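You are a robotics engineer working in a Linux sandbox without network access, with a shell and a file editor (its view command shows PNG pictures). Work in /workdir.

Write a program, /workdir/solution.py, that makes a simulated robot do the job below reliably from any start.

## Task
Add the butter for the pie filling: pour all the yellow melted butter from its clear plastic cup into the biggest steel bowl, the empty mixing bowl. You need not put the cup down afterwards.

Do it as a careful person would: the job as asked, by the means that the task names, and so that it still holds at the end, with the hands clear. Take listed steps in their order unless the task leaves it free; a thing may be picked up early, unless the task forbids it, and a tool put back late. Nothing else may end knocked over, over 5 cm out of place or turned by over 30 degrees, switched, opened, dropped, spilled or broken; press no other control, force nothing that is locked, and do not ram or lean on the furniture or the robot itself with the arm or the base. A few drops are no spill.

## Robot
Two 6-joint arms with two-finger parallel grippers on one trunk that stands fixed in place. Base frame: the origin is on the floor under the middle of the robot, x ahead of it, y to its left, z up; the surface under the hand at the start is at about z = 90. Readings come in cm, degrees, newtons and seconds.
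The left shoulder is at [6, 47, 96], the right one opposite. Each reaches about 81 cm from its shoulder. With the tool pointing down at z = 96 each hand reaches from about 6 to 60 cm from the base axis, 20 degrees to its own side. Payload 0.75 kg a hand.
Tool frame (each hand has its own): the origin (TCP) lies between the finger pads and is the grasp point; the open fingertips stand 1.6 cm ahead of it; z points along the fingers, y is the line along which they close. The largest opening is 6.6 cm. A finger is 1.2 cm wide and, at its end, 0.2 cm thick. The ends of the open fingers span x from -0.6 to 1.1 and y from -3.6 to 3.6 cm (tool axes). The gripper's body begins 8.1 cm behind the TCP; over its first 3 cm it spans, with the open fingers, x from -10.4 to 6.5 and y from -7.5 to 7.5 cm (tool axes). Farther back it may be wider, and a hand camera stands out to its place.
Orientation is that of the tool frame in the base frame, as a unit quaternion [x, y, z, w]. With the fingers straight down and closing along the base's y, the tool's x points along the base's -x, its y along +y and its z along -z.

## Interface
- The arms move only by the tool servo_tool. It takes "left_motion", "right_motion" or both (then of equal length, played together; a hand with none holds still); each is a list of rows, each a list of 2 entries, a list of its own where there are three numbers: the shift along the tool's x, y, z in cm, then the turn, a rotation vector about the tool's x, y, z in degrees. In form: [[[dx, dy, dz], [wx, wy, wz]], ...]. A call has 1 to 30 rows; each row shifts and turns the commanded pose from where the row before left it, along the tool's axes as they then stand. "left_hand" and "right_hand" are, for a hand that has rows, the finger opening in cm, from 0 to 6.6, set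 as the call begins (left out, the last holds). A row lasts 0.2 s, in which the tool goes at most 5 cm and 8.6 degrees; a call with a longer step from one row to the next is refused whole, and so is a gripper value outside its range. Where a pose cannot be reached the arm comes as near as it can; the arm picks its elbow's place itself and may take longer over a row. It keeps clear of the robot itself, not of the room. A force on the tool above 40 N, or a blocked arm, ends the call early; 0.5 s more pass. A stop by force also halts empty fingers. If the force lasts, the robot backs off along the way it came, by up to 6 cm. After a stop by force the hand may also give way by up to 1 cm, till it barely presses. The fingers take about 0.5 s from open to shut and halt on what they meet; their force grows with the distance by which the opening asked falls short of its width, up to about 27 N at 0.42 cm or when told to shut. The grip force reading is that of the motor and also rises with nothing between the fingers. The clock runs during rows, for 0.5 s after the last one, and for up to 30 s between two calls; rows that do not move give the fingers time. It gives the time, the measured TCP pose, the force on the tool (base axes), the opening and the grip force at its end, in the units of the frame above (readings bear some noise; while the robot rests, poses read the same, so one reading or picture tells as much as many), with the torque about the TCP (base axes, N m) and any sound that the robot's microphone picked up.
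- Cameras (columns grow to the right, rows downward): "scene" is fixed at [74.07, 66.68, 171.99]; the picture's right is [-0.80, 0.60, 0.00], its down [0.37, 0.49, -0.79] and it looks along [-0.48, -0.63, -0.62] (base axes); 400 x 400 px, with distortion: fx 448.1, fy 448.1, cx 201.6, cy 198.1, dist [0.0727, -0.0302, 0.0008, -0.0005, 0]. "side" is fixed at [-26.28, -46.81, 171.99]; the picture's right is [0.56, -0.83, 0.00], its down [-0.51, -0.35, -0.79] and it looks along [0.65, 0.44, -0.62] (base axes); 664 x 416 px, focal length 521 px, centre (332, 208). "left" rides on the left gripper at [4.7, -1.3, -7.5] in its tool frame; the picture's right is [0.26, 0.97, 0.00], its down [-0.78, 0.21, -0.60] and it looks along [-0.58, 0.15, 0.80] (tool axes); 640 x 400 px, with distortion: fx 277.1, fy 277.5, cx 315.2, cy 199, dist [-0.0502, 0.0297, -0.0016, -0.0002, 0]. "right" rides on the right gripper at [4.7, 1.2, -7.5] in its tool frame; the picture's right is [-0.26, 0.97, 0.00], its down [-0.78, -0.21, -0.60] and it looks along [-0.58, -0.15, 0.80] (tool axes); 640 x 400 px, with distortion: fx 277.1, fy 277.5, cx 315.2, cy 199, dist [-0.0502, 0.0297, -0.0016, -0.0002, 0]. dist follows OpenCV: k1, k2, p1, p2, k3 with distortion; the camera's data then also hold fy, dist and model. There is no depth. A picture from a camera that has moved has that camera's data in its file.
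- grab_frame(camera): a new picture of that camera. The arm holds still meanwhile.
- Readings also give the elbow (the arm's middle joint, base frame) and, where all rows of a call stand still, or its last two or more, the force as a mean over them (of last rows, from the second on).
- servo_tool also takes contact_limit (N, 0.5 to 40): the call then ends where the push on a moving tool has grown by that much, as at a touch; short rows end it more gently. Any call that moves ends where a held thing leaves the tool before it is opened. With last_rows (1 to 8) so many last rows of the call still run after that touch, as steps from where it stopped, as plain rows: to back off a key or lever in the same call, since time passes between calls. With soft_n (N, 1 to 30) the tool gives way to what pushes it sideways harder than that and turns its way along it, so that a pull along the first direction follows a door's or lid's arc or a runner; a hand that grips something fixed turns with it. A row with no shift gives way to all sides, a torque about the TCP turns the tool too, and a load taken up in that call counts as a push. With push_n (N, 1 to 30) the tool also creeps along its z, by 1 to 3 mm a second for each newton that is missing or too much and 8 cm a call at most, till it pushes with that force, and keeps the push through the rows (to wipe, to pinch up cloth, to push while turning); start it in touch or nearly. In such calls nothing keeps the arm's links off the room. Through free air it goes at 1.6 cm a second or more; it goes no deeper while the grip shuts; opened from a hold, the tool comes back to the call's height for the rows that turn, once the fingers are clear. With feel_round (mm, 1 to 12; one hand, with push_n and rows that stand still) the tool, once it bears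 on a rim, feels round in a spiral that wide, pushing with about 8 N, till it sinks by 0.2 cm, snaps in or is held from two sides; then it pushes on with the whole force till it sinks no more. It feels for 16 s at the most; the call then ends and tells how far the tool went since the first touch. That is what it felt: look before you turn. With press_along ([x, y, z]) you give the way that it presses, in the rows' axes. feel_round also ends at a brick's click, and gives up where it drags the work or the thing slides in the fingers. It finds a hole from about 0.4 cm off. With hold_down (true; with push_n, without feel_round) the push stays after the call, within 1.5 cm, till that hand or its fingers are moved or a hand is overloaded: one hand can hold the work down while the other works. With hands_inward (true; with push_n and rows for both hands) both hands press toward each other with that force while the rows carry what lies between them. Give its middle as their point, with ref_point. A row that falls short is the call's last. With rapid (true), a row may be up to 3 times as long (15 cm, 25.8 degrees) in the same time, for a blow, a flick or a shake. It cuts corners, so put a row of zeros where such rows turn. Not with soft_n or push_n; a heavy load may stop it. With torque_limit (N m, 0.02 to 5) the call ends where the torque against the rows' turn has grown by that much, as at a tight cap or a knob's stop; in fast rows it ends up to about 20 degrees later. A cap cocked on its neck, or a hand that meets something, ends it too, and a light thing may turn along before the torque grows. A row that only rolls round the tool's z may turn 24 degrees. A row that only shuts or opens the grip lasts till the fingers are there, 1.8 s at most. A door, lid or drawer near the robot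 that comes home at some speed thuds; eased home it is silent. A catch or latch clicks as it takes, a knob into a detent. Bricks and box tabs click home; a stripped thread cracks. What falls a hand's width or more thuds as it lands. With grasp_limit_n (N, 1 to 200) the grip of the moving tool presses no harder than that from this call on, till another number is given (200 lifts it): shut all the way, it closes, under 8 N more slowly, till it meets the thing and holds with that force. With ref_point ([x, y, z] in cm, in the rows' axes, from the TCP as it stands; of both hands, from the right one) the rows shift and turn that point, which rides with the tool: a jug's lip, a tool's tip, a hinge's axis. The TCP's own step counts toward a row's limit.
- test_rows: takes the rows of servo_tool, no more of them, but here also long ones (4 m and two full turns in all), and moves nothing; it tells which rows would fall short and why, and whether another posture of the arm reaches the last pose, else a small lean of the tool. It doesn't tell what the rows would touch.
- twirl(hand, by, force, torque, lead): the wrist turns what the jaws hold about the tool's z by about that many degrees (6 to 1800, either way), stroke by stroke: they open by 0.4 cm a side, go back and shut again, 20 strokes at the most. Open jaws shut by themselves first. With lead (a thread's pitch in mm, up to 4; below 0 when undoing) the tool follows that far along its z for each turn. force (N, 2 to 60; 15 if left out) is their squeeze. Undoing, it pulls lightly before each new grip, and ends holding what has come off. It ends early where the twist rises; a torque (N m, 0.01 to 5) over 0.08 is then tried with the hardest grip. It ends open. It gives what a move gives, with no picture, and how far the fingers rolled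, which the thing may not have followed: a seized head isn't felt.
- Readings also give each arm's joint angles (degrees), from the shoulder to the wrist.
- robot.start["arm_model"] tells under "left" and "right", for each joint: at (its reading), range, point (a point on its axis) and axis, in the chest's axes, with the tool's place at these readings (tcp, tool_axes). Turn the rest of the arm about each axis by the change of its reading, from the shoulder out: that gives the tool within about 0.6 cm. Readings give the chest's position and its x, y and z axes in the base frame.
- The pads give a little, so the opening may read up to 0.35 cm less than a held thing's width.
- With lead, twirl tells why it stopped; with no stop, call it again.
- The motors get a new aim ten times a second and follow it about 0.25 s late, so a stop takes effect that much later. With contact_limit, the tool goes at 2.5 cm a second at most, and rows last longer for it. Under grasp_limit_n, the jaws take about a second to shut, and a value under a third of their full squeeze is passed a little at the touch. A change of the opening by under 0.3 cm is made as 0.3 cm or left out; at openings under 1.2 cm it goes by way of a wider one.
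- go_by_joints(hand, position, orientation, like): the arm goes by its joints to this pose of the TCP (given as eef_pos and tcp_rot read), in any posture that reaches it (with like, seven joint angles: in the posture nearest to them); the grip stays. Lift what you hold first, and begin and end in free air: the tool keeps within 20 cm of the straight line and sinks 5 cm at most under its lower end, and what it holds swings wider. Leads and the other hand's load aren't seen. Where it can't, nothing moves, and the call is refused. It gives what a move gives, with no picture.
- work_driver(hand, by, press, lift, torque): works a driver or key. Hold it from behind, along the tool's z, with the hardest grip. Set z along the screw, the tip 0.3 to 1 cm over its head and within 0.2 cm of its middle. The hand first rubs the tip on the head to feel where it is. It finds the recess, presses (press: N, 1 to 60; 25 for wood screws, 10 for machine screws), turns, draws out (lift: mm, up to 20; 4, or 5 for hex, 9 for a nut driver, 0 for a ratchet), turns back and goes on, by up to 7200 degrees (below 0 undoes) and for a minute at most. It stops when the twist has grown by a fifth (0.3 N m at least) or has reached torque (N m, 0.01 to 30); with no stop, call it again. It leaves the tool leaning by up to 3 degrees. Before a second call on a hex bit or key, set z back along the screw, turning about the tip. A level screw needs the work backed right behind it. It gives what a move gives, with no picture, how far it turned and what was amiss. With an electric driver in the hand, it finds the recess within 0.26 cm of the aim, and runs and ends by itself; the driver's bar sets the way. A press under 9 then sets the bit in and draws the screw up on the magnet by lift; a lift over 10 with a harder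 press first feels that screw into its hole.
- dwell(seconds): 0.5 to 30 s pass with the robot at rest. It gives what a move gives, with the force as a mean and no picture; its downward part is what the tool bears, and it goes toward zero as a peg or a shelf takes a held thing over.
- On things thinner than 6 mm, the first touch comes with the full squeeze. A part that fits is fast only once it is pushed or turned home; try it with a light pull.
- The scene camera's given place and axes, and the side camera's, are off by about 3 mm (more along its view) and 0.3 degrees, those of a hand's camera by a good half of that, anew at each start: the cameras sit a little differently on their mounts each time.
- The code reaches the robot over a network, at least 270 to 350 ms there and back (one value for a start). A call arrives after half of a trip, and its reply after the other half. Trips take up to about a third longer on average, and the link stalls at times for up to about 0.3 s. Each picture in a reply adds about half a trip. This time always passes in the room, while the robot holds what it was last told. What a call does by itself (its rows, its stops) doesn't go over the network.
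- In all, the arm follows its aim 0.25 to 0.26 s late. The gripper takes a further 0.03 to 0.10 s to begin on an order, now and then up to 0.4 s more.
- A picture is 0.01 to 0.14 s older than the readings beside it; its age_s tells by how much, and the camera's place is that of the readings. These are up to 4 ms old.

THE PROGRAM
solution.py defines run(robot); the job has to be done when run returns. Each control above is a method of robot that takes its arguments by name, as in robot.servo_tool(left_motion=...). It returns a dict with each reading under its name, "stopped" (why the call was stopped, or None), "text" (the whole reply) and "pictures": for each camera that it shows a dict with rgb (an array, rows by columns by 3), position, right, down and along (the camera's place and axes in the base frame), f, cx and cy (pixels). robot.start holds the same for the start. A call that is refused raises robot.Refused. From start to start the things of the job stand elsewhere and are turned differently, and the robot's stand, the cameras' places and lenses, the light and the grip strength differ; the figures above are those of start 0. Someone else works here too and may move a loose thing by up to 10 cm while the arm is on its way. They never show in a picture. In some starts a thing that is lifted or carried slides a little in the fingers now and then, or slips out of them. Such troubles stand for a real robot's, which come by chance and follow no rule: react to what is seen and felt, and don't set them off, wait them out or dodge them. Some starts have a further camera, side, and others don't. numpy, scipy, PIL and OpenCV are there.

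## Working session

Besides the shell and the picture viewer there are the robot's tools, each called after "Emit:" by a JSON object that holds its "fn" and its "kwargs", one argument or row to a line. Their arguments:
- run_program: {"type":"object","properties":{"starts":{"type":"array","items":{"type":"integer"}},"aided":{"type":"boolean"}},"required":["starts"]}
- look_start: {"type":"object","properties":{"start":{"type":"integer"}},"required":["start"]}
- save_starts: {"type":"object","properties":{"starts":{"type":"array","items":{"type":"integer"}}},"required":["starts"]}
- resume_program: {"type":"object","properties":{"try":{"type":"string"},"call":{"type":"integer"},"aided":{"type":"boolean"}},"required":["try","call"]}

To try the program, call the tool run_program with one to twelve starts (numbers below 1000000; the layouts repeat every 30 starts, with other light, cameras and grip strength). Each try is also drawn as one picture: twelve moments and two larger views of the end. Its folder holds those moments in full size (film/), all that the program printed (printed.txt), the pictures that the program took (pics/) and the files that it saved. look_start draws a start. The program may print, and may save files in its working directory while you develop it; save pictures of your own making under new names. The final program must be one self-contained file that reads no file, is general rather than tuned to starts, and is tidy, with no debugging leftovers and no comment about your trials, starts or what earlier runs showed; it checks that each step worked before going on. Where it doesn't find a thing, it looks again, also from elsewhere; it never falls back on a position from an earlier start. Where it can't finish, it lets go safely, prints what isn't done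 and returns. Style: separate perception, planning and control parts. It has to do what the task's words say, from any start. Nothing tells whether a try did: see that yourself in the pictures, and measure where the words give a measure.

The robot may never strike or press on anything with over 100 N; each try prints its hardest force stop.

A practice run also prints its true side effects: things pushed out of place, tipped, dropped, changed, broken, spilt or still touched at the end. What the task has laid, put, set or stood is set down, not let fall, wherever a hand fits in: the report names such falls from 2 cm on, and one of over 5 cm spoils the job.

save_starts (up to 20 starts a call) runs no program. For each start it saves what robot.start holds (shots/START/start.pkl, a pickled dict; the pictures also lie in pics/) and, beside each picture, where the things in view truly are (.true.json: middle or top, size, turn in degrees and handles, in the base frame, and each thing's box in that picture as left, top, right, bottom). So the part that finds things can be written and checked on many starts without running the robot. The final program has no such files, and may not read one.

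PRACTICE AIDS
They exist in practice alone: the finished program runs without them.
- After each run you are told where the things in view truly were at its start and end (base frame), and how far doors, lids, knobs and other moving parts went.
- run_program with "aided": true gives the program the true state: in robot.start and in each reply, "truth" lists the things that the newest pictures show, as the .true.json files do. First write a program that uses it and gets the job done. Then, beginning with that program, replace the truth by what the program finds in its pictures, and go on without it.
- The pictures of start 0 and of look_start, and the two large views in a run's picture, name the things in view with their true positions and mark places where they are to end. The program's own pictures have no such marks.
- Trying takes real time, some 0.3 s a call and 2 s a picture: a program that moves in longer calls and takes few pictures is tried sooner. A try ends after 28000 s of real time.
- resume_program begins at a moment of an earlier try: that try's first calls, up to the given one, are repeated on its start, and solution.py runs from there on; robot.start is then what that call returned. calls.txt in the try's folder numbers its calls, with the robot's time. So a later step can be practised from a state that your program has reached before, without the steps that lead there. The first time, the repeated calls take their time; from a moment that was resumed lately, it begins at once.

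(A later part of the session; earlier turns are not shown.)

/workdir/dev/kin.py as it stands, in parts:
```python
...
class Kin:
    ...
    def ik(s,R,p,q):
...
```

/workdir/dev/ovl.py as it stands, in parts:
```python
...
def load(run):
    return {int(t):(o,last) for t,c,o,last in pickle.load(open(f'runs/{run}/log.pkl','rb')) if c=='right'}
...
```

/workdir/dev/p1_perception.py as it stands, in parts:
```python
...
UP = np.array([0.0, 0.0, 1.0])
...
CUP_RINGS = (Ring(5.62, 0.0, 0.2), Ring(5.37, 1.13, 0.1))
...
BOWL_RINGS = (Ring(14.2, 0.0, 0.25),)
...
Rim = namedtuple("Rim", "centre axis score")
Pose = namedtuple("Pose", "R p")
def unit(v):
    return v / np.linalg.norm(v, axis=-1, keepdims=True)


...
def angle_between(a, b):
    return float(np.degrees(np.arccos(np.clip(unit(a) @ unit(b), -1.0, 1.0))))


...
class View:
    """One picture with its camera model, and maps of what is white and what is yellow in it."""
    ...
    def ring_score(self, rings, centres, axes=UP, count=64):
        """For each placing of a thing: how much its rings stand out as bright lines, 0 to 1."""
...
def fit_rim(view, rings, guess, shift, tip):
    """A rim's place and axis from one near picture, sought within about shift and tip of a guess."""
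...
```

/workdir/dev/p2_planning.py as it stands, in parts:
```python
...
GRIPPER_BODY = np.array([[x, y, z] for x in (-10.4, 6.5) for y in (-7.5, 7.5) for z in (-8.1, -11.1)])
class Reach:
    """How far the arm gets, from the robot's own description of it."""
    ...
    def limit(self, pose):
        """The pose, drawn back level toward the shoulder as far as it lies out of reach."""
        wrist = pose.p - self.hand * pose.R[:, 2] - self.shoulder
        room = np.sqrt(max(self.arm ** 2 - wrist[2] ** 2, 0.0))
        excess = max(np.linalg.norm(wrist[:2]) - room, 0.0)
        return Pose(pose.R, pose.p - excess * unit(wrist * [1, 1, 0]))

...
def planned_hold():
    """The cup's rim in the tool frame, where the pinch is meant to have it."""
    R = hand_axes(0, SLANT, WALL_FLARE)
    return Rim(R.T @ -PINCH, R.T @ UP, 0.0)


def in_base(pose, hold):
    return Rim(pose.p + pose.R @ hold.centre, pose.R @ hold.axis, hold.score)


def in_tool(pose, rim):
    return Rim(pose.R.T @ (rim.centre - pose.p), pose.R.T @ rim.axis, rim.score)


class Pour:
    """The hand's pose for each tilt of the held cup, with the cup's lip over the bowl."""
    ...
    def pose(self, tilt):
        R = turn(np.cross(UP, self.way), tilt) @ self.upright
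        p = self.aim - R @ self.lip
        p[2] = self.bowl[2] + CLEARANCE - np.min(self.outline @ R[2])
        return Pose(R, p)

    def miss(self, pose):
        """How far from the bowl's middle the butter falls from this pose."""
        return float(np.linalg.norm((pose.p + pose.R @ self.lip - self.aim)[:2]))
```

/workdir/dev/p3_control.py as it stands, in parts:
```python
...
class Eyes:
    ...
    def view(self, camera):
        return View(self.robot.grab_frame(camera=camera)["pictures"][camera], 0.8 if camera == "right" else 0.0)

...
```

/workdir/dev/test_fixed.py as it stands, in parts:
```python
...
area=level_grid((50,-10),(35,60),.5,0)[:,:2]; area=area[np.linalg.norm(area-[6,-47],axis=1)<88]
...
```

```bash
cd /workdir && cat runs/004_start3/trace.txt | cut -c1-260; ls runs/004_start3; cat runs/004_start3/printed.txt | tail -20
```

```text
calls.txt
film
film.png
log.pkl
pics
printed.txt
solution.py
      tilt 120.0 miss 0.16 dz 1.75
29 right butt [40.8, 2.1, 118.5] y-43.0 t119 mixi [39.4, 1.4, 95.5] y-177.0 t0
      hold Rim(centre=([-0.53,  4.93, -1.41]), axis=([-0.52,  0.04, -0.85]), score=0.1981569528579712) 6.65
30 dwell 0 t 54.9 [37.05, -0.11, 121.02] w 0.43 18.5 F [0.5, 0.3, 3.3]  
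31 right butt [40.9, 2.1, 118.3] y-43.0 t119 mixi [39.4, 1.4, 95.5] y-177.0 t0
      hold Rim(centre=([-0.53,  4.95, -1.42]), axis=([-0.52,  0.04, -0.85]), score=0.20246794819831848) 6.81
32 servo 25 t 61.9 [47.14, -5.69, 112.92] w 0.33 17.7 F [1.2, 1.2, 4.5]  
      tilt 0 miss 4.47 dz 3.77
33 servo 10 t 64.7 [44.83, -29.21, 111.98] w 0.29 18.9 F [13.2, 5.8, 5.8]  
34 right butt [43.7, -24.2, 110.3] y151.0 t13 mixi [39.4, 1.4, 95.5] y-177.0 t0
      hold Rim(centre=([-2.59,  4.13,  0.26]), axis=([-0.5 , -0.11, -0.86]), score=0.2631056606769562) 14.83
35 scene 
36 side butt [43.7, -24.3, 110.3] y151.0 t13 mixi [39.4, 1.4, 95.5] y-177.0 t0
      spot spot_bowl [(([ 39.2,   1.4, 100.7]), 0.9), (([ 40. ,   1.7, 100.7]), 0.83)]
37 servo 17 t 70.8 [44.57, -29.52, 96.36] w 0.29 19.3 F [1.0, 0.6, 7.0]  
38 servo 4 t 73.6 [44.56, -29.56, 96.33] w 3.48 0.0 F [-0.3, -0.9, -1.9]  
39 servo 11 t 76.6 [39.59, -32.81, 103.1] w 3.48 0.1 F [2.7, 2.2, -8.1]  
40 scene butt [43.7, -24.6, 93.8] y145.0 t0 mixi [39.4, 1.4, 95.5] y-177.0 t0
41 side 
      spot spot_bowl [(([ 39.2,   1.4, 100.7]), 0.93), (([ 40. ,   1.7, 100.7]), 0.83)]cat: runs/004_start3/trace.txt: No such file or directory
```

View /workdir/start0/pics/000_scene.png

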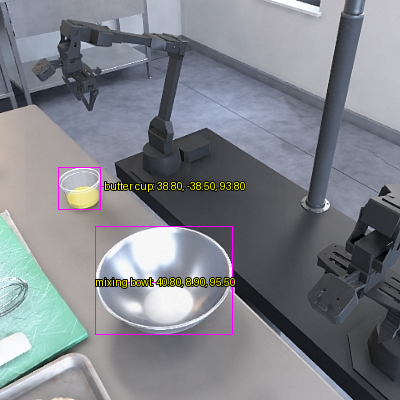

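```bash
cd /workdir && head -60 runs/004_start3/printed.txt | cut -c1-230; echo; cat runs/004_start7/printed.txt | cut -c1-230 | tail -32
```

```text
1 scene butt [42.3, -25.1, 93.8] y164.0 t0 mixi [39.4, 1.4, 95.5] y-177.0 t0
2 side 
      spot spot_cup [(([ 41.7, -25.2,  97.4]), 0.98), (([ 42.9, -24.9,  97.4]), 0.86)]
      spot spot_bowl [(([ 39.2,   1.4, 100.7]), 0.93), (([ 40. ,   1.8, 100.7]), 0.85)]
3 servo 9 t 4.1 [36.39, -29.27, 107.99] w 6.6 0.0 F [0.1, -1.9, 6.7]  
4 right 
      see Rim(centre=([ 42.02, -25.26,  97.23]), axis=([-0.  ,  0.01,  1.  ]), score=0.7337889075279236) [ 41.97 -25.12  97.26]
5 servo 9 t 7.6 [41.61, -31.27, 99.93] w 6.6 0.0 F [-1.4, 0.7, 6.0]  
6 right 
      see Rim(centre=([ 41.87, -25.36,  97.43]), axis=([-0.01,  0.02,  1.  ]), score=0.5326972007751465) [ 41.85 -25.32  97.52]
7 servo 5 t 10.4 [43.77, -30.38, 96.28] w 4.0 0.0 F [-11.2, -4.5, -0.4]  
8 servo 3 t 11.8 [44.32, -29.66, 95.8] w 4.0 0.0 F [-10.7, -5.0, 0.6]  
9 right 
      see Rim(centre=([ 42.06, -25.38,  97.49]), axis=([0., 0., 1.]), score=0.3228346109390259) [ 42.06 -25.39  97.48]
      off [-0.22 -0.25  0.04]
10 servo 4 t 14.5 [44.55, -29.6, 95.96] w 2.0 0.0 F [-2.8, -2.6, 3.1]  
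11 servo 8 t 17.5 [44.53, -29.57, 95.92] w 0.53 19.7 F [-1.5, -2.6, 2.8]  
12 servo 8 t 20.0 [44.47, -29.61, 98.92] w 0.53 18.7 F [1.6, 0.2, -10.5]  
13 right butt [42.4, -24.9, 97.3] y162.0 t5 mixi [39.4, 1.4, 95.5] y-177.0 t0
      hold Rim(centre=([-0.43,  4.92, -1.48]), axis=([-0.56,  0.04, -0.83]), score=0.2852310240268707) 5.83
14 scene 
15 side butt [42.4, -24.9, 97.4] y162.0 t5 mixi [39.4, 1.4, 95.5] y-177.0 t0
      spot spot_bowl [(([ 39.2,   1.4, 100.7]), 0.94), (([ 40. ,   1.8, 100.7]), 0.85)]
16 servo 10 t 25.0 [44.78, -29.37, 109.79] w 0.47 16.7 F [3.0, 1.1, -8.6]  
17 servo 15 t 28.8 [49.27, -3.81, 111.02] w 0.47 17.0 F [-20.4, -19.5, -14.0]  
18 right butt [45.6, -0.4, 109.0] y-173.0 t3 mixi [39.4, 1.4, 95.5] y-177.0 t0
      hold Rim(centre=([-0.72,  4.95, -1.11]), axis=([-0.5 ,  0.03, -0.87]), score=0.26482516527175903) 8.21
19 scene 
20 side 
      spot spot_bowl [(([ 39.2,   1.4, 100.7]), 0.83), (([ 39.9,   1.6, 100.7]), 0.8)]
21 servo 3 t 32.3 [48.17, -4.94, 110.0] w 0.47 17.7 F [4.4, 3.5, -1.0]  
22 servo 15 t 36.7 [49.81, -1.89, 113.43] w 0.45 19.8 F [15.6, 18.6, 5.0]  
      tilt 38.0 miss 0.56 dz 0.18
23 right butt [47.9, 0.9, 109.3] y-167.0 t37 mixi [39.4, 1.4, 95.5] y-177.0 t0
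      hold Rim(centre=([-0.71,  4.94, -1.14]), axis=([-0.5 ,  0.03, -0.86]), score=0.28237879276275635) 7.63
24 scene 
25 side 
      spot spot_bowl [(([ 39.2,   1.4, 100.7]), 0.83), (([ 40. ,   1.7, 100.7]), 0.81)]
26 servo 30 t 45.5 [43.35, -0.71, 115.12] w 0.44 18.6 F [8.1, 13.9, 0.0]  
      tilt 85 miss 0.4 dz 0.86
27 right butt [44.9, 1.7, 110.7] y-117.0 t84 mixi [39.4, 1.4, 95.5] y-177.0 t0
      hold Rim(centre=([-0.73,  4.98, -1.16]), axis=([-0.49,  0.03, -0.87]), score=0.2569749355316162) 8.13
28 servo 15 t 50.1 [37.01, -0.11, 121.15] w 0.44 18.9 F [-0.1, 0.8, 5.4]  
      tilt 120.0 miss 0.16 dz 1.75
29 right butt [40.8, 2.1, 118.5] y-43.0 t119 mixi [39.4, 1.4, 95.5] y-177.0 t0
      hold Rim(centre=([-0.53,  4.93, -1.41]), axis=([-0.52,  0.04, -0.85]), score=0.1981569528579712) 6.65
30 dwell 0 t 54.9 [37.05, -0.11, 121.02] w 0.43 18.5 F [0.5, 0.3, 3.3]  
31 right butt [40.9, 2.1, 118.3] y-43.0 t119 mixi [39.4, 1.4, 95.5] y-177.0 t0
      hold Rim(centre=([-0.53,  4.95, -1.42]), axis=([-0.52,  0.04, -0.85]), score=0.20246794819831848) 6.81
32 servo 25 t 61.9 [47.14, -5.69, 112.92] w 0.33 17.7 F [1.2, 1.2, 4.5]  
      tilt 0 miss 4.47 dz 3.77
33 servo 10 t 64.7 [44.83, -29.21, 111.98] w 0.29 18.9 F [13.2, 5.8, 5.8]  
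34 right butt [43.7, -24.2, 110.3] y151.0 t13 mixi [39.4, 1.4, 95.5] y-177.0 t0
      hold Rim(centre=([-2.59,  4.13,  0.26]), axis=([-0.5 , -0.11, -0.86]), score=0.2631056606769562) 14.83
35 scene 
36 side butt [43.7, -24.3, 110.3] y151.0 t13 mixi [39.4, 1.4, 95.5] y-177.0 t0
      spot spot_bowl [(([ 39.2,   1.4, 100.7]), 0.9), (([ 40. ,   1.7, 100.7]), 0.83)]
37 servo 17 t 70.8 [44.57, -29.52, 96.36] w 0.29 19.3 F [1.0, 0.6, 7.0]  
38 servo 4 t 73.6 [44.56, -29.56, 96.33] w 3.48 0.0 F [-0.3, -0.9, -1.9]  
39 servo 11 t 76.6 [39.59, -32.81, 103.1] w 3.48 0.1 F [2.7, 2.2, -8.1]  

21 servo 5 t 33.1 [46.72, -5.0, 109.89] w 0.26 21.4 F [20.5, 21.0, 11.9]  
22 servo 15 t 37.1 [50.57, -0.37, 115.06] w 0.26 22.0 F [-17.1, -24.0, -13.6]  
      tilt 38.0 miss 2.19 dz 2.28
23 right butt [50.1, 2.6, 110.9] y38.0 t36 mixi [43.1, 6.5, 95.5] y101.0 t0
      hold Rim(centre=([-0.86,  4.79, -0.12]), axis=([-0.35,  0.08, -0.93]), score=0.26741576194763184) 14.61
24 scene butt [50.1, 2.6, 111.0] y38.0 t36 mixi [43.1, 6.5, 95.5] y101.0 t0
25 side 
      spot spot_bowl [(([ 43.4,   5.8, 100.7]), 0.85), (([ 43. ,   7.2, 100.7]), 0.62)]
26 servo 30 t 41.4 [50.85, 0.41, 112.83] w 0.26 22.0 F [-17.4, -24.2, -14.2] stopped in row 7 (right hand): the force on the tool passed its limit at 40 N (the readings are from after the stop); the commanded pose is now the measu
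Traceback (most recent call last):
  File "solution.py", line 527, in run
    _run(_Proxy(robot))
    ~~~~^^^^^^^^^^^^^^^
  File "solution.py", line 498, in run
    Job(robot).do()
    ~~~~~~~~~~~~~^^
  File "solution.py", line 399, in do
    self.pour()
    ~~~~~~~~~^^
  File "solution.py", line 478, in pour
    self.tilt(pour, FLOW_TILT, 85, 6.0)
    ~~~~~~~~~^^^^^^^^^^^^^^^^^^^^^^^^^^
  File "solution.py", line 453, in tilt
    arm.follow(poses)
    ~~~~~~~~~~^^^^^^^
  File "solution.py", line 329, in follow
    raise Halted(reply["stopped"])
<run_path>.Halted: stopped in row 7 (right hand): the force on the tool passed its limit at 40 N (the readings are from after the stop); the commanded pose is now the measured one
```

View /workdir/runs/004_start3/film.png

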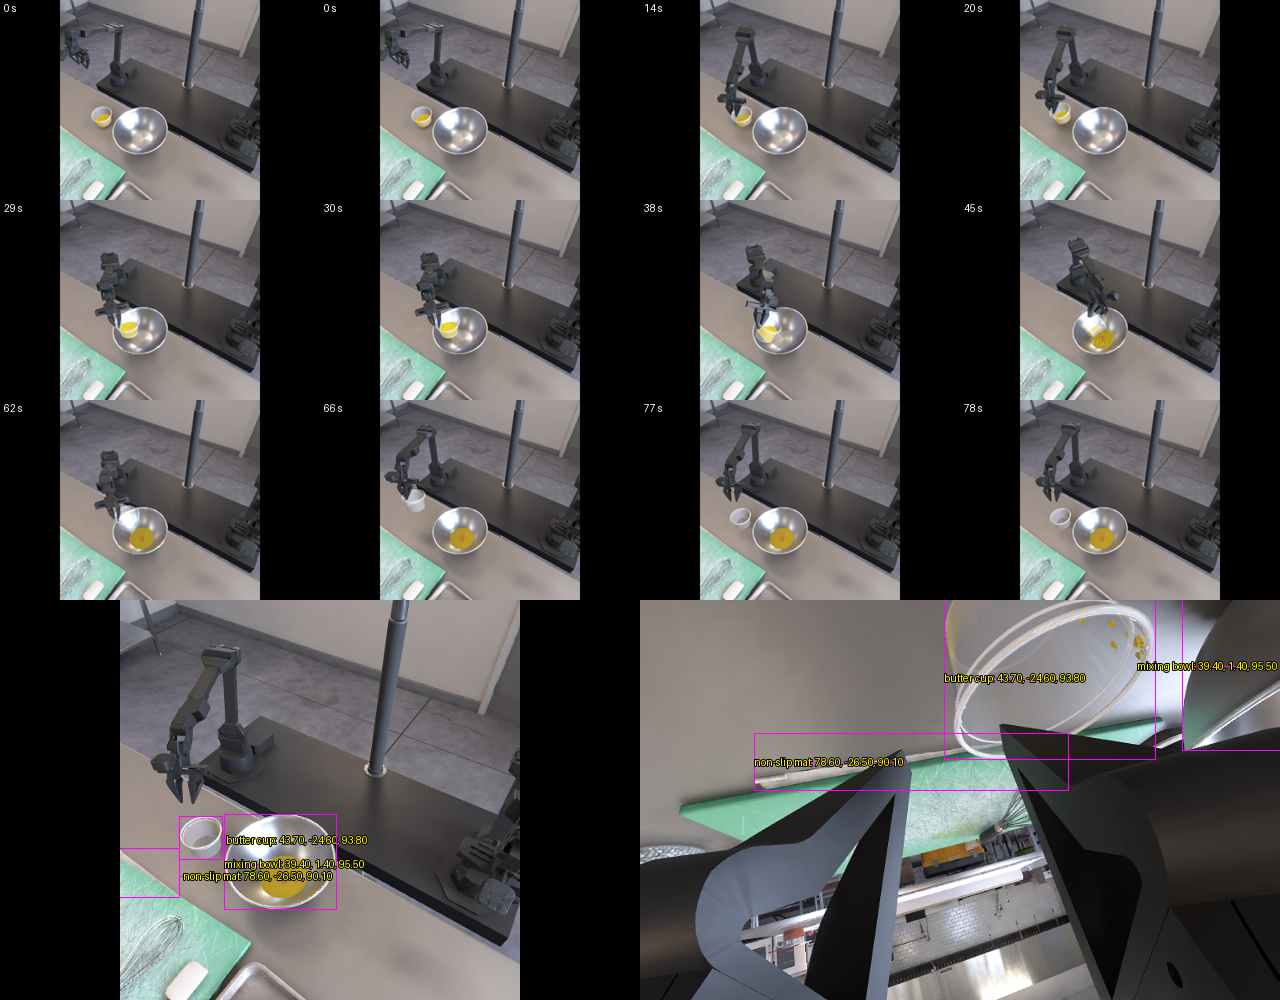

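```bash
cd /workdir && cat > dev/test_plan.py <<'EOF'
import sys,pickle; sys.path.insert(0,'dev')
exec(open('dev/p1_perception.py').read()+open('dev/p2_planning.py').read())
from kin import Kin
np.set_printoptions(precision=0,suppress=True,linewidth=200)
st=pickle.load(open('shots/0/start.pkl','rb')); k=Kin(st,'right'); reach=Reach(st,'right')
full=reach.arm/0.98; print(reach.shoulder,full,reach.hand,k.rng)
PINCH=np.array([0.9,-4.94,-2.2])
for D in (50,62,68,78):
  bowl=np.r_[reach.shoulder[:2]+D*np.array([np.cos(1.),np.sin(1.)]),100.7]
  for LIP_ANGLE in (115,125,135,145):
   for s in (0.91,):
    reach.arm=s*full
    P=Pour(reach,planned_hold(),bowl); q=np.array([50,20,60,0,50,0.]); Q=[];M=[];Z=[];es=0;G=[]
    for th in range(0,141,5):
        ps=P.pose(th); c=reach.limit(Pose(ps.R,ps.p+2.5*UP)); q,e=k.ik(c.R,c.p,q); Q.append(q); M.append(P.miss(c)); lip=ps.p+ps.R@P.lip; Z.append(lip[2]); es=max(es,e)
        box=GRIPPER_BODY@ps.R.T+ps.p; low=box[box[:,2]<lip[2]]; G.append(np.linalg.norm(low[:,:2]-lip[:2],axis=1).min() if len(low) else 99)
    Q=np.array(Q); print(D,LIP_ANGLE,s,'miss0,30,40,50,60',np.array(M)[[0,6,8,10,12]],'z45,60,90,120,140',np.array(Z)[[9,12,18,24,28]],'min|j6|',abs(Q[:,4]).min().round(),'120',Q[24],'140',Q[-1],'maxstep',abs(np.diff(Q,axis=0)).max().round(),'err',round(es,1),'gap',min(G).__round__(1))
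EOF
python dev/test_plan.py
```

```text
[  6. -47.  96.] 60.58768842416295 19.97060339599182 [[-175.  175.]
 [-104.   70.]
 [   2.  178.]
 [-175.  175.]
 [-105.  126.]
 [-175.  175.]]
50 115 0.91 miss0,30,40,50,60 [0. 0. 0. 0. 0.] z45,60,90,120,140 [108. 106. 105. 110. 114.] min|j6| 32.0 120 [  69.    4.  118. -153.   77.   75.] 140 [  66.    6.  118. -170.   86.   69.] maxstep 12.0 err 0.0 gap 6.1
50 125 0.91 miss0,30,40,50,60 [0. 0. 0. 0. 0.] z45,60,90,120,140 [108. 106. 107. 111. 115.] min|j6| 23.0 120 [  62.    3.  120. -167.   79.   97.] 140 [  59.    6.  118. -175.   91.   92.] maxstep 17.0 err 3.7 gap 4.8
50 135 0.91 miss0,30,40,50,60 [0. 0. 0. 0. 0.] z45,60,90,120,140 [108. 106. 108. 113. 116.] min|j6| 16.0 120 [  56.    5.  118. -175.   83.  119.] 140 [  53.   10.  115. -175.   99.  113.] maxstep 27.0 err 7.5 gap 3.3
50 145 0.91 miss0,30,40,50,60 [0. 0. 0. 0. 0.] z45,60,90,120,140 [108. 106. 109. 114. 116.] min|j6| 9.0 120 [  52.    9.  114. -175.   88.  138.] 140 [  50.   15.  110. -175.  106.  132.] maxstep 42.0 err 9.0 gap 1.7
62 115 0.91 miss0,30,40,50,60 [9. 4. 2. 0. 0.] z45,60,90,120,140 [108. 106. 105. 110. 114.] min|j6| 35.0 120 [  66.   24.   89. -154.   67.   73.] 140 [  64.   25.   88. -171.   75.   70.] maxstep 12.0 err 0.0 gap 6.1
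62 125 0.91 miss0,30,40,50,60 [10.  3.  1.  0.  0.] z45,60,90,120,140 [108. 106. 107. 111. 115.] min|j6| 26.0 120 [  61.   23.   90. -167.   69.   96.] 140 [  58.   26.   87. -175.   81.   93.] maxstep 17.0 err 3.8 gap 4.8
62 135 0.91 miss0,30,40,50,60 [11.  3.  0.  0.  0.] z45,60,90,120,140 [108. 106. 108. 113. 116.] min|j6| 18.0 120 [  57.   25.   88. -175.   73.  118.] 140 [  54.   30.   83. -175.   87.  114.] maxstep 25.0 err 7.3 gap 3.3
62 145 0.91 miss0,30,40,50,60 [11.  3.  0.  0.  0.] z45,60,90,120,140 [108. 106. 109. 114. 116.] min|j6| 12.0 120 [  54.   29.   83. -175.   77.  138.] 140 [  52.   35.   75. -175.   93.  134.] maxstep 39.0 err 8.6 gap 1.7
68 115 0.91 miss0,30,40,50,60 [15. 10.  8.  6.  3.] z45,60,90,120,140 [108. 106. 105. 110. 114.] min|j6| 36.0 120 [  65.   35.   69. -153.   60.   70.] 140 [  63.   37.   68. -171.   67.   69.] maxstep 10.0 err 0.0 gap 6.1
68 125 0.91 miss0,30,40,50,60 [16.  9.  7.  4.  2.] z45,60,90,120,140 [108. 106. 107. 111. 115.] min|j6| 27.0 120 [  60.   35.   71. -167.   61.   95.] 140 [  58.   38.   67. -175.   72.   93.] maxstep 13.0 err 3.8 gap 4.8
68 135 0.91 miss0,30,40,50,60 [17.  9.  6.  3.  1.] z45,60,90,120,140 [108. 106. 108. 113. 116.] min|j6| 19.0 120 [  57.   37.   68. -175.   64.  117.] 140 [  55.   42.   62. -175.   78.  115.] maxstep 19.0 err 7.3 gap 3.3
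68 145 0.91 miss0,30,40,50,60 [17.  9.  6.  3.  1.] z45,60,90,120,140 [108. 106. 109. 114. 116.] min|j6| 12.0 120 [  54.   41.   61. -175.   67.  138.] 140 [  52.   42.   62. -175.   87.  135.] maxstep 28.0 err 8.5 gap 1.7
78 115 0.91 miss0,30,40,50,60 [25. 20. 18. 16. 13.] z45,60,90,120,140 [108. 106. 105. 110. 114.] min|j6| 36.0 120 [  63.   40.   60. -153.   56.   69.] 140 [  62.   41.   60. -172.   63.   69.] maxstep 10.0 err 0.0 gap 6.1
78 125 0.91 miss0,30,40,50,60 [26. 19. 17. 14. 12.] z45,60,90,120,140 [108. 106. 107. 111. 115.] min|j6| 27.0 120 [  60.   41.   60. -166.   57.   94.] 140 [  58.   41.   61. -175.   69.   93.] maxstep 13.0 err 3.8 gap 4.8
78 135 0.91 miss0,30,40,50,60 [26. 19. 16. 13. 11.] z45,60,90,120,140 [108. 106. 108. 113. 116.] min|j6| 19.0 120 [  57.   41.   60. -175.   61.  117.] 140 [  55.   42.   62. -175.   78.  115.] maxstep 19.0 err 7.2 gap 3.3
78 145 0.91 miss0,30,40,50,60 [27. 19. 16. 13. 11.] z45,60,90,120,140 [108. 106. 109. 114. 116.] min|j6| 13.0 120 [  54.   41.   61. -175.   67.  137.] 140 [  53.   42.   62. -175.   86.  134.] maxstep 27.0 err 8.4 gap 1.7
```

```bash
cd /workdir && cat > dev/test_plan2.py <<'EOF'
import sys,pickle,itertools; sys.path.insert(0,'dev')
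exec(open('dev/p1_perception.py').read()+open('dev/p2_planning.py').read())
from kin import Kin
np.set_printoptions(precision=0,suppress=True,linewidth=220)
st=pickle.load(open('shots/0/start.pkl','rb')); k=Kin(st,'right'); reach=Reach(st,'right')
full=reach.arm/0.98
PINCH=np.array([0.9,-4.94,-2.2])
reach.arm=0.92*full
D=72
bowl=np.r_[reach.shoulder[:2]+D*np.array([np.cos(1.),np.sin(1.)]),100.7]
hold=planned_hold()
def pose(th,lam,dl):
    global LIP_ANGLE
    LIP_ANGLE=lam
    h=reach.heading
    reach.heading=lambda p: h(p)+dl
    P=Pour(reach,hold,bowl); del reach.heading
    return P,P.pose(th)
for (l0,l1),dl in itertools.product(((115,115),(135,110),(145,110),(160,110)),(-30,-15,0,15)):
    q=np.array([50,20,60,0,50,0.]); Q=[];M=[];Z=[];es=0;G=[]
    for th in range(0,136,5):
        lam=np.interp(th,[45,110],[l0,l1])
        P,ps=pose(th,lam,dl); c=reach.limit(Pose(ps.R,ps.p+1.0*UP)); q,e=k.ik(c.R,c.p,q); Q.append(q); M.append(P.miss(c)); lip=ps.p+ps.R@P.lip; Z.append(lip[2]); es=max(es,e)
        if th>=40:
            g=np.array([[x,y,z] for x in np.linspace(-10.4,6.5,12) for y in np.linspace(-7.5,7.5,12) for z in(-8.1,-11.1)])
            box=g@ps.R.T+ps.p; low=box[box[:,2]<lip[2]]; G.append(np.linalg.norm(low[:,:2]-lip[:2],axis=1).min() if len(low) else 99)
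    Q=np.array(Q); print(l0,l1,dl,'miss30,40,50,60,75,90',np.array(M)[[6,8,10,12,15,18]],'z',np.array(Z)[[9,12,18,24]],'min|j6|',abs(Q[:,4]).min().round(),'end',Q[-1],'maxstep',abs(np.diff(Q,axis=0)).max().round(),'err',round(es,1),'gap',min(G).__round__(1))
EOF
python dev/test_plan2.py
```

```text
115 115 -30 miss30,40,50,60,75,90 [12. 11. 10. 10.  9.  8.] z [108. 106. 105. 110.] min|j6| 66.0 end [  70.   44.   57. -146.   77.   34.] maxstep 5.0 err 0.0 gap 5.0
115 115 -15 miss30,40,50,60,75,90 [11. 10.  9.  7.  5.  5.] z [108. 106. 105. 110.] min|j6| 54.0 end [  67.   44.   57. -155.   68.   50.] maxstep 7.0 err 0.0 gap 5.0
115 115 0 miss30,40,50,60,75,90 [12. 10.  8.  6.  3.  2.] z [108. 106. 105. 110.] min|j6| 36.0 end [  63.   44.   57. -167.   62.   69.] maxstep 10.0 err 0.0 gap 5.0
115 115 15 miss30,40,50,60,75,90 [14. 12.  9.  6.  3.  1.] z [108. 106. 105. 110.] min|j6| 17.0 end [  58.   44.   58. -175.   60.   91.] maxstep 20.0 err 3.0 gap 5.0
135 110 -30 miss30,40,50,60,75,90 [10.  9.  7.  7.  7.  8.] z [108. 106. 106. 109.] min|j6| 56.0 end [  71.   44.   57. -141.   79.   24.] maxstep 7.0 err 0.0 gap 4.6
135 110 -15 miss30,40,50,60,75,90 [10.  8.  6.  5.  4.  4.] z [108. 106. 106. 109.] min|j6| 39.0 end [  69.   44.   57. -148.   70.   38.] maxstep 9.0 err 0.0 gap 4.6
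135 110 0 miss30,40,50,60,75,90 [11.  9.  6.  4.  2.  2.] z [108. 106. 106. 109.] min|j6| 22.0 end [  65.   44.   57. -159.   62.   56.] maxstep 14.0 err 0.0 gap 4.6
135 110 15 miss30,40,50,60,75,90 [13. 10.  8.  5.  2.  1.] z [108. 106. 106. 109.] min|j6| 5.0 end [  61.   43.   59. -174.   58.   78.] maxstep 51.0 err 0.0 gap 4.6
145 110 -30 miss30,40,50,60,75,90 [10.  8.  6.  5.  6.  7.] z [108. 106. 106. 109.] min|j6| 50.0 end [  71.   44.   57. -141.   79.   24.] maxstep 8.0 err 0.0 gap 3.8
145 110 -15 miss30,40,50,60,75,90 [10.  8.  5.  4.  3.  3.] z [108. 106. 106. 109.] min|j6| 32.0 end [  69.   44.   57. -148.   70.   38.] maxstep 11.0 err 0.0 gap 3.8
145 110 0 miss30,40,50,60,75,90 [11.  8.  6.  4.  2.  1.] z [108. 106. 106. 109.] min|j6| 16.0 end [  65.   44.   57. -159.   62.   56.] maxstep 20.0 err 0.0 gap 3.8
145 110 15 miss30,40,50,60,75,90 [13. 10.  7.  5.  2.  1.] z [108. 106. 106. 109.] min|j6| 2.0 end [  61.   43.   59.    5.  -58. -102.] maxstep 65.0 err 0.0 gap 3.8
160 110 -30 miss30,40,50,60,75,90 [10.  7.  5.  4.  4.  6.] z [108. 106. 107. 109.] min|j6| 42.0 end [  71.   44.   57. -141.   79.   24.] maxstep 9.0 err 0.0 gap 3.4
160 110 -15 miss30,40,50,60,75,90 [10.  7.  5.  3.  2.  3.] z [108. 106. 107. 109.] min|j6| 24.0 end [  69.   44.   57. -148.   70.   38.] maxstep 14.0 err 0.0 gap 3.4
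160 110 0 miss30,40,50,60,75,90 [11.  8.  6.  3.  2.  1.] z [108. 106. 107. 109.] min|j6| 7.0 end [  65.   44.   57. -159.   62.   56.] maxstep 42.0 err 0.0 gap 3.4
160 110 15 miss30,40,50,60,75,90 [13. 10.  7.  5.  3.  1.] z [108. 106. 107. 109.] min|j6| 10.0 end [  64.   33.   70.  175.   44. -175.] maxstep 34.0 err 37.0 gap 3.4
```

```bash
cd /workdir && sed -i 's/^for (l0,l1),dl in .*/for D,(l0,l1),dl in itertools.product((50,72),((125,125),(135,135),(145,145)),(-12,-20,-28)):\n    bowl=np.r_[reach.shoulder[:2]+D*np.array([np.cos(1.),np.sin(1.)]),100.7]/' dev/test_plan2.py && sed -i 's/print(l0,l1,dl,/print(D,l0,dl,/' dev/test_plan2.py && python dev/test_plan2.py
```

```text
50 125 -12 miss30,40,50,60,75,90 [0. 0. 0. 0. 0. 0.] z [108. 106. 107. 111.] min|j6| 37.0 end [  65.    9.  117. -168.   92.   79.] maxstep 11.0 err 0.0 gap 3.9
50 125 -20 miss30,40,50,60,75,90 [0. 0. 0. 0. 0. 0.] z [108. 106. 107. 111.] min|j6| 47.0 end [  68.   11.  115. -162.   93.   70.] maxstep 8.0 err 0.0 gap 3.9
50 125 -28 miss30,40,50,60,75,90 [0. 0. 0. 0. 0. 0.] z [108. 106. 107. 111.] min|j6| 55.0 end [  71.   13.  111. -157.   95.   62.] maxstep 7.0 err 0.0 gap 3.9
50 135 -12 miss30,40,50,60,75,90 [0. 0. 0. 0. 0. 0.] z [108. 106. 108. 113.] min|j6| 30.0 end [  59.   10.  117. -175.   97.  100.] maxstep 14.0 err 1.7 gap 2.7
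50 135 -20 miss30,40,50,60,75,90 [0. 0. 0. 0. 0. 0.] z [108. 106. 108. 113.] min|j6| 40.0 end [  62.   11.  116. -173.   97.   91.] maxstep 10.0 err 0.0 gap 2.7
50 135 -28 miss30,40,50,60,75,90 [0. 0. 0. 0. 0. 0.] z [108. 106. 108. 113.] min|j6| 50.0 end [  65.   12.  114. -167.   98.   82.] maxstep 8.0 err 0.0 gap 2.7
50 145 -12 miss30,40,50,60,75,90 [0. 0. 0. 0. 0. 0.] z [108. 106. 109. 114.] min|j6| 24.0 end [  54.   13.  113. -175.  103.  121.] maxstep 18.0 err 4.6 gap 1.4
50 145 -20 miss30,40,50,60,75,90 [0. 0. 0. 0. 0. 0.] z [108. 106. 109. 114.] min|j6| 34.0 end [  57.   13.  113. -175.  102.  112.] maxstep 12.0 err 2.4 gap 1.4
50 145 -28 miss30,40,50,60,75,90 [0. 0. 0. 0. 0. 0.] z [108. 106. 109. 114.] min|j6| 44.0 end [  60.   13.  113. -175.  102.  103.] maxstep 9.0 err 0.2 gap 1.4
72 125 -12 miss30,40,50,60,75,90 [11.  9.  7.  5.  3.  2.] z [108. 106. 107. 111.] min|j6| 42.0 end [  62.   44.   57. -169.   68.   77.] maxstep 9.0 err 0.0 gap 3.9
72 125 -20 miss30,40,50,60,75,90 [11.  9.  8.  6.  4.  4.] z [108. 106. 107. 111.] min|j6| 51.0 end [  64.   44.   57. -164.   70.   67.] maxstep 7.0 err 0.0 gap 3.9
72 125 -28 miss30,40,50,60,75,90 [11. 10.  8.  7.  6.  5.] z [108. 106. 107. 111.] min|j6| 60.0 end [  66.   44.   57. -158.   73.   58.] maxstep 6.0 err 0.0 gap 3.9
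72 135 -12 miss30,40,50,60,75,90 [10.  8.  6.  4.  2.  1.] z [108. 106. 108. 113.] min|j6| 34.0 end [  58.   45.   57. -175.   72.  100.] maxstep 11.0 err 1.8 gap 2.7
72 135 -20 miss30,40,50,60,75,90 [10.  8.  6.  5.  3.  2.] z [108. 106. 108. 113.] min|j6| 44.0 end [  60.   45.   57. -174.   73.   90.] maxstep 8.0 err 0.0 gap 2.7
72 135 -28 miss30,40,50,60,75,90 [10.  9.  7.  5.  4.  4.] z [108. 106. 108. 113.] min|j6| 54.0 end [  62.   45.   57. -169.   75.   80.] maxstep 7.0 err 0.0 gap 2.7
72 145 -12 miss30,40,50,60,75,90 [10.  8.  5.  3.  2.  1.] z [108. 106. 109. 114.] min|j6| 28.0 end [  56.   45.   58. -175.   79.  121.] maxstep 14.0 err 4.4 gap 1.4
72 145 -20 miss30,40,50,60,75,90 [10.  8.  5.  4.  2.  2.] z [108. 106. 109. 114.] min|j6| 38.0 end [  57.   45.   58. -175.   79.  112.] maxstep 10.0 err 2.4 gap 1.4
72 145 -28 miss30,40,50,60,75,90 [10.  8.  6.  4.  3.  3.] z [108. 106. 109. 114.] min|j6| 47.0 end [  59.   45.   57. -175.   79.  102.] maxstep 8.0 err 0.4 gap 1.4
```

```bash
cd /workdir && cat > dev/test_hold.py <<'EOF'
import sys,pickle,glob,time; sys.path.insert(0,'dev')
from ovl import *
def fit2(view, rings, guess, shifts, tips, pen=0.004):
    rng = np.random.default_rng(0)
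    def placings(x):
        return guess.centre + x[:, :3] @ shifts, unit(guess.axis + x[:, 3:] @ tips)
    def rate(x, count):
        return view.ring_score(rings, *placings(x), count=count) - pen * np.sum(x * x, axis=1)
    x = rng.normal(0, 0.5, (6000, 5))
    x = x[np.argsort(rate(x, 48))[-48:]]
    for spread, keep in ((0.2, 48), (0.15, 32), (0.1, 24), (0.1, 12), (0.06, 6), (0.04, 3), (0.025, 2), (0.015, 1)):
        steps = rng.normal(0, spread, (len(x), max(40, 600 // len(x)), 5))
        steps[:, 0] = 0
        tries = x[:, None, :] + steps
        scores = rate(tries.reshape(-1, 5), 96).reshape(len(x), -1)
        x = tries[np.arange(len(x)), scores.argmax(axis=1)][np.argsort(scores.max(axis=1))[-keep:]]
    centres, axes = placings(x)
    return Rim(centres[0], axes[0], float(view.ring_score(rings, centres, axes, count=120)[0]))
if __name__=='__main__':
  ims=[]
  for run in sys.argv[1:]:
    L=load(run)
    for i,(o,last) in L.items():
        if last['right_grip_width']>1: continue
        P=pose(last); v=View(o['pictures']['right'],.8)
        h0=Rim(np.array([-0.6,4.9,-1.5]),unit(np.array([-.57,.05,-.82])),0); g=in_base(P,h0)
        x,y,z=P.R.T
        r=fit2(v,CUP_RINGS,g,np.array([1.5*x,0.3*y,1.5*z]),np.array([0.35*unit(np.cross(y,g.axis)),0.07*y]))
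        h=in_tool(P,r); T={t['name']:t for t in o['truth']}
        tr=T.get('butter cup'); tm=P.R.T@(np.array(tr['centre'])-P.p) if tr else None
        print(run,i,'w',last['right_grip_width'],'s%.2f'%r.score,h.centre,h.axis,'depth %.1f'%(h.centre@h.axis),'mid',h.centre-3.6*h.axis,'true',tm,'tilt %.0f'%angle_between(r.axis,UP),tr and tr['tilt'])
EOF
python dev/test_hold.py 004_start2 004_start3 004_start4 004_start5 004_start6 004_start7
```

```text
004_start2 13 w 0.39 s0.33 [-0.54  5.03 -1.1 ] [-0.54  0.08 -0.84] depth 1.6 mid [1.42 4.74 1.91] true [1.82 4.74 1.98] tilt 5 5
004_start2 18 w 0.3 s0.28 [-0.57  5.08 -0.81] [-0.43  0.07 -0.9 ] depth 1.3 mid [0.99 4.83 2.42] true [1.46 4.65 2.37] tilt 7 4
004_start2 23 w 0.3 s0.27 [-0.4   5.14 -0.84] [-0.45  0.08 -0.89] depth 1.4 mid [1.21 4.84 2.36] true [1.48 4.76 2.28] tilt 37 38
004_start2 27 w 0.27 s0.24 [-0.59  5.01 -0.95] [-0.45  0.06 -0.89] depth 1.4 mid [1.03 4.8  2.26] true [0.75 4.62 2.07] tilt 83 85
004_start2 29 w 0.27 s0.24 [-0.67  4.95 -0.91] [-0.44  0.07 -0.89] depth 1.5 mid [0.92 4.68 2.3 ] true [0.51 4.48 2.05] tilt 119 120
004_start2 31 w 0.27 s0.23 [-1.15  4.83 -0.48] [-0.43  0.06 -0.9 ] depth 1.2 mid [0.4  4.63 2.77] true [0.53 4.47 2.12] tilt 119 120
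004_start2 34 w 0.24 s0.24 [-0.23  5.1  -1.06] [-0.42  0.08 -0.9 ] depth 1.4 mid [1.28 4.81 2.2 ] true [1.38 4.64 2.49] tilt 11 10
004_start3 13 w 0.53 s0.28 [-0.42  4.92 -1.49] [-0.57  0.04 -0.82] depth 1.6 mid [1.62 4.78 1.48] true [1.28 4.92 1.81] tilt 5 5
004_start3 18 w 0.47 s0.27 [-0.71  4.92 -1.13] [-0.51  0.03 -0.86] depth 1.5 mid [1.11 4.83 1.98] true [0.86 4.94 2.02] tilt 3 3
004_start3 23 w 0.45 s0.28 [-0.52  5.01 -1.37] [-0.51  0.04 -0.86] depth 1.6 mid [1.33 4.87 1.72] true [0.65 4.98 1.81] tilt 37 37
004_start3 27 w 0.44 s0.25 [-0.62  5.04 -1.28] [-0.5   0.04 -0.87] depth 1.6 mid [1.18 4.89 1.84] true [0.36 4.97 1.7 ] tilt 85 84
004_start3 29 w 0.44 s0.19 [-0.99  5.07  0.43] [-0.8   0.09 -0.59] depth 1.0 mid [1.89 4.76 2.57] true [0.28 4.78 1.83] tilt 111 119
004_start3 31 w 0.43 s0.20 [-0.76  4.83 -0.94] [-0.5   0.06 -0.86] depth 1.5 mid [1.04 4.61 2.17] true [0.31 4.86 1.83] tilt 122 119
004_start3 34 w 0.29 s0.25 [-0.65  4.83 -1.11] [-0.38  0.03 -0.93] depth 1.4 mid [0.71 4.71 2.22] true [0.5  4.81 2.4 ] tilt 13 13
004_start4 13 w 0.59 s0.35 [-0.57  4.92 -1.09] [-0.49  0.11 -0.87] depth 1.8 mid [1.18 4.51 2.03] true [0.93 4.89 1.27] tilt 5 2
004_start4 18 w 0.53 s0.27 [-0.45  5.19 -1.1 ] [-0.43  0.11 -0.9 ] depth 1.7 mid [1.09 4.81 2.13] true [0.7  5.03 1.71] tilt 3 3
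004_start4 23 w 0.49 s0.33 [-0.62  5.05 -0.89] [-0.41  0.1  -0.9 ] depth 1.6 mid [0.87 4.69 2.36] true [0.54 4.91 1.52] tilt 37 35
004_start4 27 w 0.46 s0.25 [-0.73  5.04 -0.77] [-0.38  0.09 -0.92] depth 1.4 mid [0.62 4.73 2.55] true [0.02 4.8  1.52] tilt 85 84
004_start4 29 w 0.43 s0.19 [-1.77  4.64  0.61] [-0.41  0.11 -0.91] depth 0.7 mid [-0.31  4.25  3.88] true [-0.1   4.59  1.61] tilt 120 119
004_start4 31 w 0.43 s0.20 [-0.6   5.12 -1.02] [-0.36  0.09 -0.93] depth 1.6 mid [0.71 4.79 2.32] true [-0.14  4.61  1.57] tilt 121 119
004_start4 34 w 0.36 s0.31 [-0.42  5.15 -0.68] [-0.21  0.1  -0.97] depth 1.3 mid [0.34 4.8  2.82] true [-0.01  4.93  2.17] tilt 22 21
004_start5 13 w 0.34 s0.31 [-0.71  4.69 -1.32] [-0.52  0.05 -0.85] depth 1.7 mid [1.16 4.52 1.75] true [2.06 4.74 1.71] tilt 10 5
004_start5 18 w 0.34 s0.25 [-0.5   4.75 -1.43] [-0.52  0.07 -0.85] depth 1.8 mid [1.38 4.51 1.63] true [1.94 4.4  1.89] tilt 2 6
004_start5 23 w 0.34 s0.25 [-0.44  4.83 -1.39] [-0.53  0.07 -0.85] depth 1.8 mid [1.46 4.57 1.65] true [1.86 4.59 1.75] tilt 38 41
004_start5 27 w 0.31 s0.26 [-0.63  4.69 -1.23] [-0.51  0.05 -0.86] depth 1.6 mid [1.2  4.5  1.86] true [0.92 4.27 1.68] tilt 85 89
004_start5 29 w 0.31 s0.18 [-0.43  4.83 -1.54] [-0.53  0.07 -0.84] depth 1.9 mid [1.48 4.58 1.5 ] true [0.56 4.08 1.7 ] tilt 120 124
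004_start5 31 w 0.31 s0.19 [-0.64  4.73 -1.23] [-0.52  0.06 -0.85] depth 1.7 mid [1.21 4.52 1.85] true [0.65 4.07 1.68] tilt 120 124
004_start5 34 w 0.31 s0.29 [-0.68  4.7  -1.1 ] [-0.5   0.06 -0.87] depth 1.6 mid [1.11 4.48 2.01] true [2.07 4.52 1.86] tilt 9 4
004_start6 13 w 0.29 s0.28 [-0.55  4.76 -1.77] [-0.46  0.07 -0.88] depth 2.1 mid [1.12 4.51 1.41] true [1.01 4.85 1.74] tilt 7 6
004_start6 18 w 0.29 s0.31 [-0.65  4.68 -1.53] [-0.46  0.05 -0.89] depth 1.9 mid [1.   4.5  1.67] true [1.01 4.22 1.75] tilt 5 4
004_start6 23 w 0.29 s0.31 [-0.5   4.82 -1.58] [-0.45  0.06 -0.89] depth 1.9 mid [1.11 4.59 1.64] true [1.28 4.45 1.86] tilt 39 37
004_start6 27 w 0.28 s0.30 [-0.48  4.82 -1.65] [-0.46  0.06 -0.89] depth 2.0 mid [1.17 4.62 1.55] true [0.94 4.29 2.04] tilt 86 86
004_start6 29 w 0.28 s0.28 [-0.73  4.7  -1.32] [-0.43  0.05 -0.9 ] depth 1.7 mid [0.83 4.51 1.92] true [0.79 4.37 1.92] tilt 121 121
004_start6 31 w 0.28 s0.28 [-0.52  4.81 -1.58] [-0.46  0.05 -0.89] depth 1.9 mid [1.12 4.62 1.62] true [0.76 4.39 1.85] tilt 121 121
004_start6 34 w 0.28 s0.32 [-0.53  4.74 -1.5 ] [-0.46  0.05 -0.89] depth 1.8 mid [1.13 4.56 1.69] true [0.97 4.59 1.84] tilt 8 6
004_start7 13 w 0.43 s0.34 [-0.79  4.8  -1.15] [-0.52  0.09 -0.85] depth 1.8 mid [1.08 4.48 1.91] true [1.49 4.2  1.46] tilt 3 2
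004_start7 18 w 0.26 s0.25 [-0.73  4.9  -0.1 ] [-0.31  0.07 -0.95] depth 0.7 mid [0.4  4.63 3.31] true [1.51 4.08 2.12] tilt 12 8
004_start7 23 w 0.26 s0.27 [-0.87  4.78 -0.1 ] [-0.35  0.07 -0.93] depth 0.8 mid [0.38 4.52 3.26] true [1.83 3.78 2.95] tilt 36 36
```

```bash
cd /workdir && cat dev/test_fixed.py; cat > dev/test_hand.py <<'EOF'
import sys,pickle,glob,time,json; sys.path.insert(0,'dev')
from ovl import *
for n in range(20):
    st=pickle.load(open(f'shots/{n}/start.pkl','rb')); reach=Reach(st,'right'); area=reach.area()
    T={}
    for f in glob.glob(f'shots/{n}/pics/*.true.json'):
        d=json.load(open(f)); d=d if isinstance(d,list) else d.get('things',d)
        for t in d: T[t['name']]=t
    for cam in ('right','left'):
        v=View(st['pictures'][cam],.8); out=[]
        for spot,rings,name in ((spot_cup,CUP_RINGS,'butter cup'),(spot_bowl,BOWL_RINGS,'mixing bowl')):
            r=spot(v,area)
            if r.centre is None: out.append('none'); continue
            f=fit_rim(v,rings,r,3.,7.)
            tc=np.array(T[name]['centre'][:2])
            out.append(f'{name[:4]} s{r.score:.2f} e{np.linalg.norm(r.centre[:2]-tc):.1f} fit s{f.score:.2f} e{np.linalg.norm(f.centre[:2]-tc):.1f}')
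        print(n,cam,out)
EOF
python dev/test_hand.py
```

```text
import sys,pickle,json,time,os; sys.path.insert(0,'dev')
from p1_perception import *
np.set_printoptions(precision=2,suppress=True,linewidth=200)
area=level_grid((50,-10),(35,60),.5,0)[:,:2]; area=area[np.linalg.norm(area-[6,-47],axis=1)<88]
for s in sorted(int(x) for x in os.listdir('shots')):
    d=pickle.load(open(f'shots/{s}/start.pkl','rb')); T={t['name']:np.array(t['centre']) for t in json.load(open(f'shots/{s}/pics/000_scene.true.json'))['things']}
    out=f'{s:2d}'; t=time.time()
    for cam in('scene','side'):
        if cam not in d['pictures']: continue
        v=View(d['pictures'][cam])
        for f,n in((spot_cup,'butter cup'),(spot_bowl,'mixing bowl')):
            r=f(v,area); r2=f(v,area[np.linalg.norm(area-T[n][:2],axis=1)>(5 if n[0]=='b' else 4)])
            out+=f' | {n[:3]} {np.linalg.norm((r.centre-T[n])[:2]) if r.score else -1:4.1f} {r.score:.2f} ({r2.score:.2f})'
            if n[0]=='b' and r.score: out+=f' y{butter_share(v,r.centre[None])[0]:.2f}'
    print(out,round(time.time()-t,1))
0 right ['butt s0.60 e2.2 fit s0.68 e2.1', 'mixi s0.26 e56.7 fit s0.31 e60.3']
0 left ['none', 'mixi s0.06 e23.8 fit s0.12 e26.9']
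1 right ['butt s0.45 e0.4 fit s0.36 e0.5', 'mixi s0.22 e83.4 fit s0.30 e81.8']
1 left ['none', 'mixi s0.07 e28.0 fit s0.07 e31.7']
2 right ['butt s0.14 e1.6 fit s0.18 e3.5', 'mixi s0.28 e74.1 fit s0.52 e74.6']
2 left ['none', 'mixi s0.09 e21.5 fit s0.13 e23.8']
3 right ['butt s0.33 e1.9 fit s0.36 e2.3', 'mixi s0.27 e76.4 fit s0.40 e74.8']
3 left ['none', 'mixi s0.07 e30.7 fit s0.07 e33.6']
4 right ['none', 'mixi s0.22 e71.5 fit s0.39 e74.0']
4 left ['none', 'mixi s0.07 e26.2 fit s0.10 e29.3']
5 right ['butt s0.63 e1.5 fit s0.55 e1.2', 'mixi s0.29 e81.2 fit s0.44 e80.7']
5 left ['none', 'mixi s0.07 e11.7 fit s0.06 e11.4']
6 right ['butt s0.45 e1.3 fit s0.44 e1.6', 'mixi s0.28 e62.1 fit s0.31 e62.6']
6 left ['none', 'mixi s0.08 e22.9 fit s0.13 e24.8']
7 right ['butt s0.55 e1.5 fit s0.62 e0.8', 'mixi s0.26 e83.8 fit s0.42 e83.8']
7 left ['none', 'mixi s0.13 e24.2 fit s0.22 e28.9']
8 right ['butt s0.60 e2.1 fit s0.51 e2.3', 'mixi s0.26 e85.0 fit s0.33 e82.5']
8 left ['none', 'mixi s0.09 e10.5 fit s0.09 e10.6']
9 right ['butt s0.64 e1.2 fit s0.62 e1.4', 'mixi s0.25 e75.9 fit s0.42 e75.7']
9 left ['none', 'mixi s0.07 e22.5 fit s0.07 e25.3']
10 right ['none', 'mixi s0.27 e82.3 fit s0.42 e85.6']
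10 left ['none', 'mixi s0.12 e3.3 fit s0.13 e3.4']
11 right ['none', 'mixi s0.26 e78.0 fit s0.38 e76.4']
11 left ['none', 'mixi s0.09 e17.8 fit s0.09 e18.2']
12 right ['butt s0.20 e2.9 fit s0.26 e1.3', 'mixi s0.24 e54.1 fit s0.30 e51.5']
12 left ['none', 'mixi s0.07 e32.1 fit s0.13 e35.5']
13 right ['butt s0.06 e2.4 fit s0.14 e3.4', 'mixi s0.25 e76.5 fit s0.36 e74.0']
13 left ['none', 'mixi s0.07 e26.9 fit s0.12 e30.4']
14 right ['butt s0.79 e0.4 fit s0.75 e0.5', 'mixi s0.22 e66.1 fit s0.23 e65.3']
14 left ['none', 'mixi s0.07 e14.6 fit s0.11 e13.5']
15 right ['none', 'mixi s0.25 e48.1 fit s0.31 e47.0']
15 left ['none', 'mixi s0.10 e11.3 fit s0.10 e11.4']
16 right ['none', 'mixi s0.26 e72.5 fit s0.35 e69.8']
16 left ['none', 'mixi s0.06 e31.8 fit s0.08 e34.6']
17 right ['butt s0.50 e0.5 fit s0.45 e1.2', 'mixi s0.24 e73.1 fit s0.34 e73.0']
17 left ['none', 'mixi s0.06 e32.0 fit s0.05 e32.7']
18 right ['none', 'mixi s0.24 e76.6 fit s0.34 e73.7']
18 left ['none', 'mixi s0.06 e28.7 fit s0.15 e31.6']
19 right ['none', 'mixi s0.27 e81.8 fit s0.41 e84.1']
19 left ['none', 'mixi s0.06 e15.1 fit s0.06 e15.8']
```

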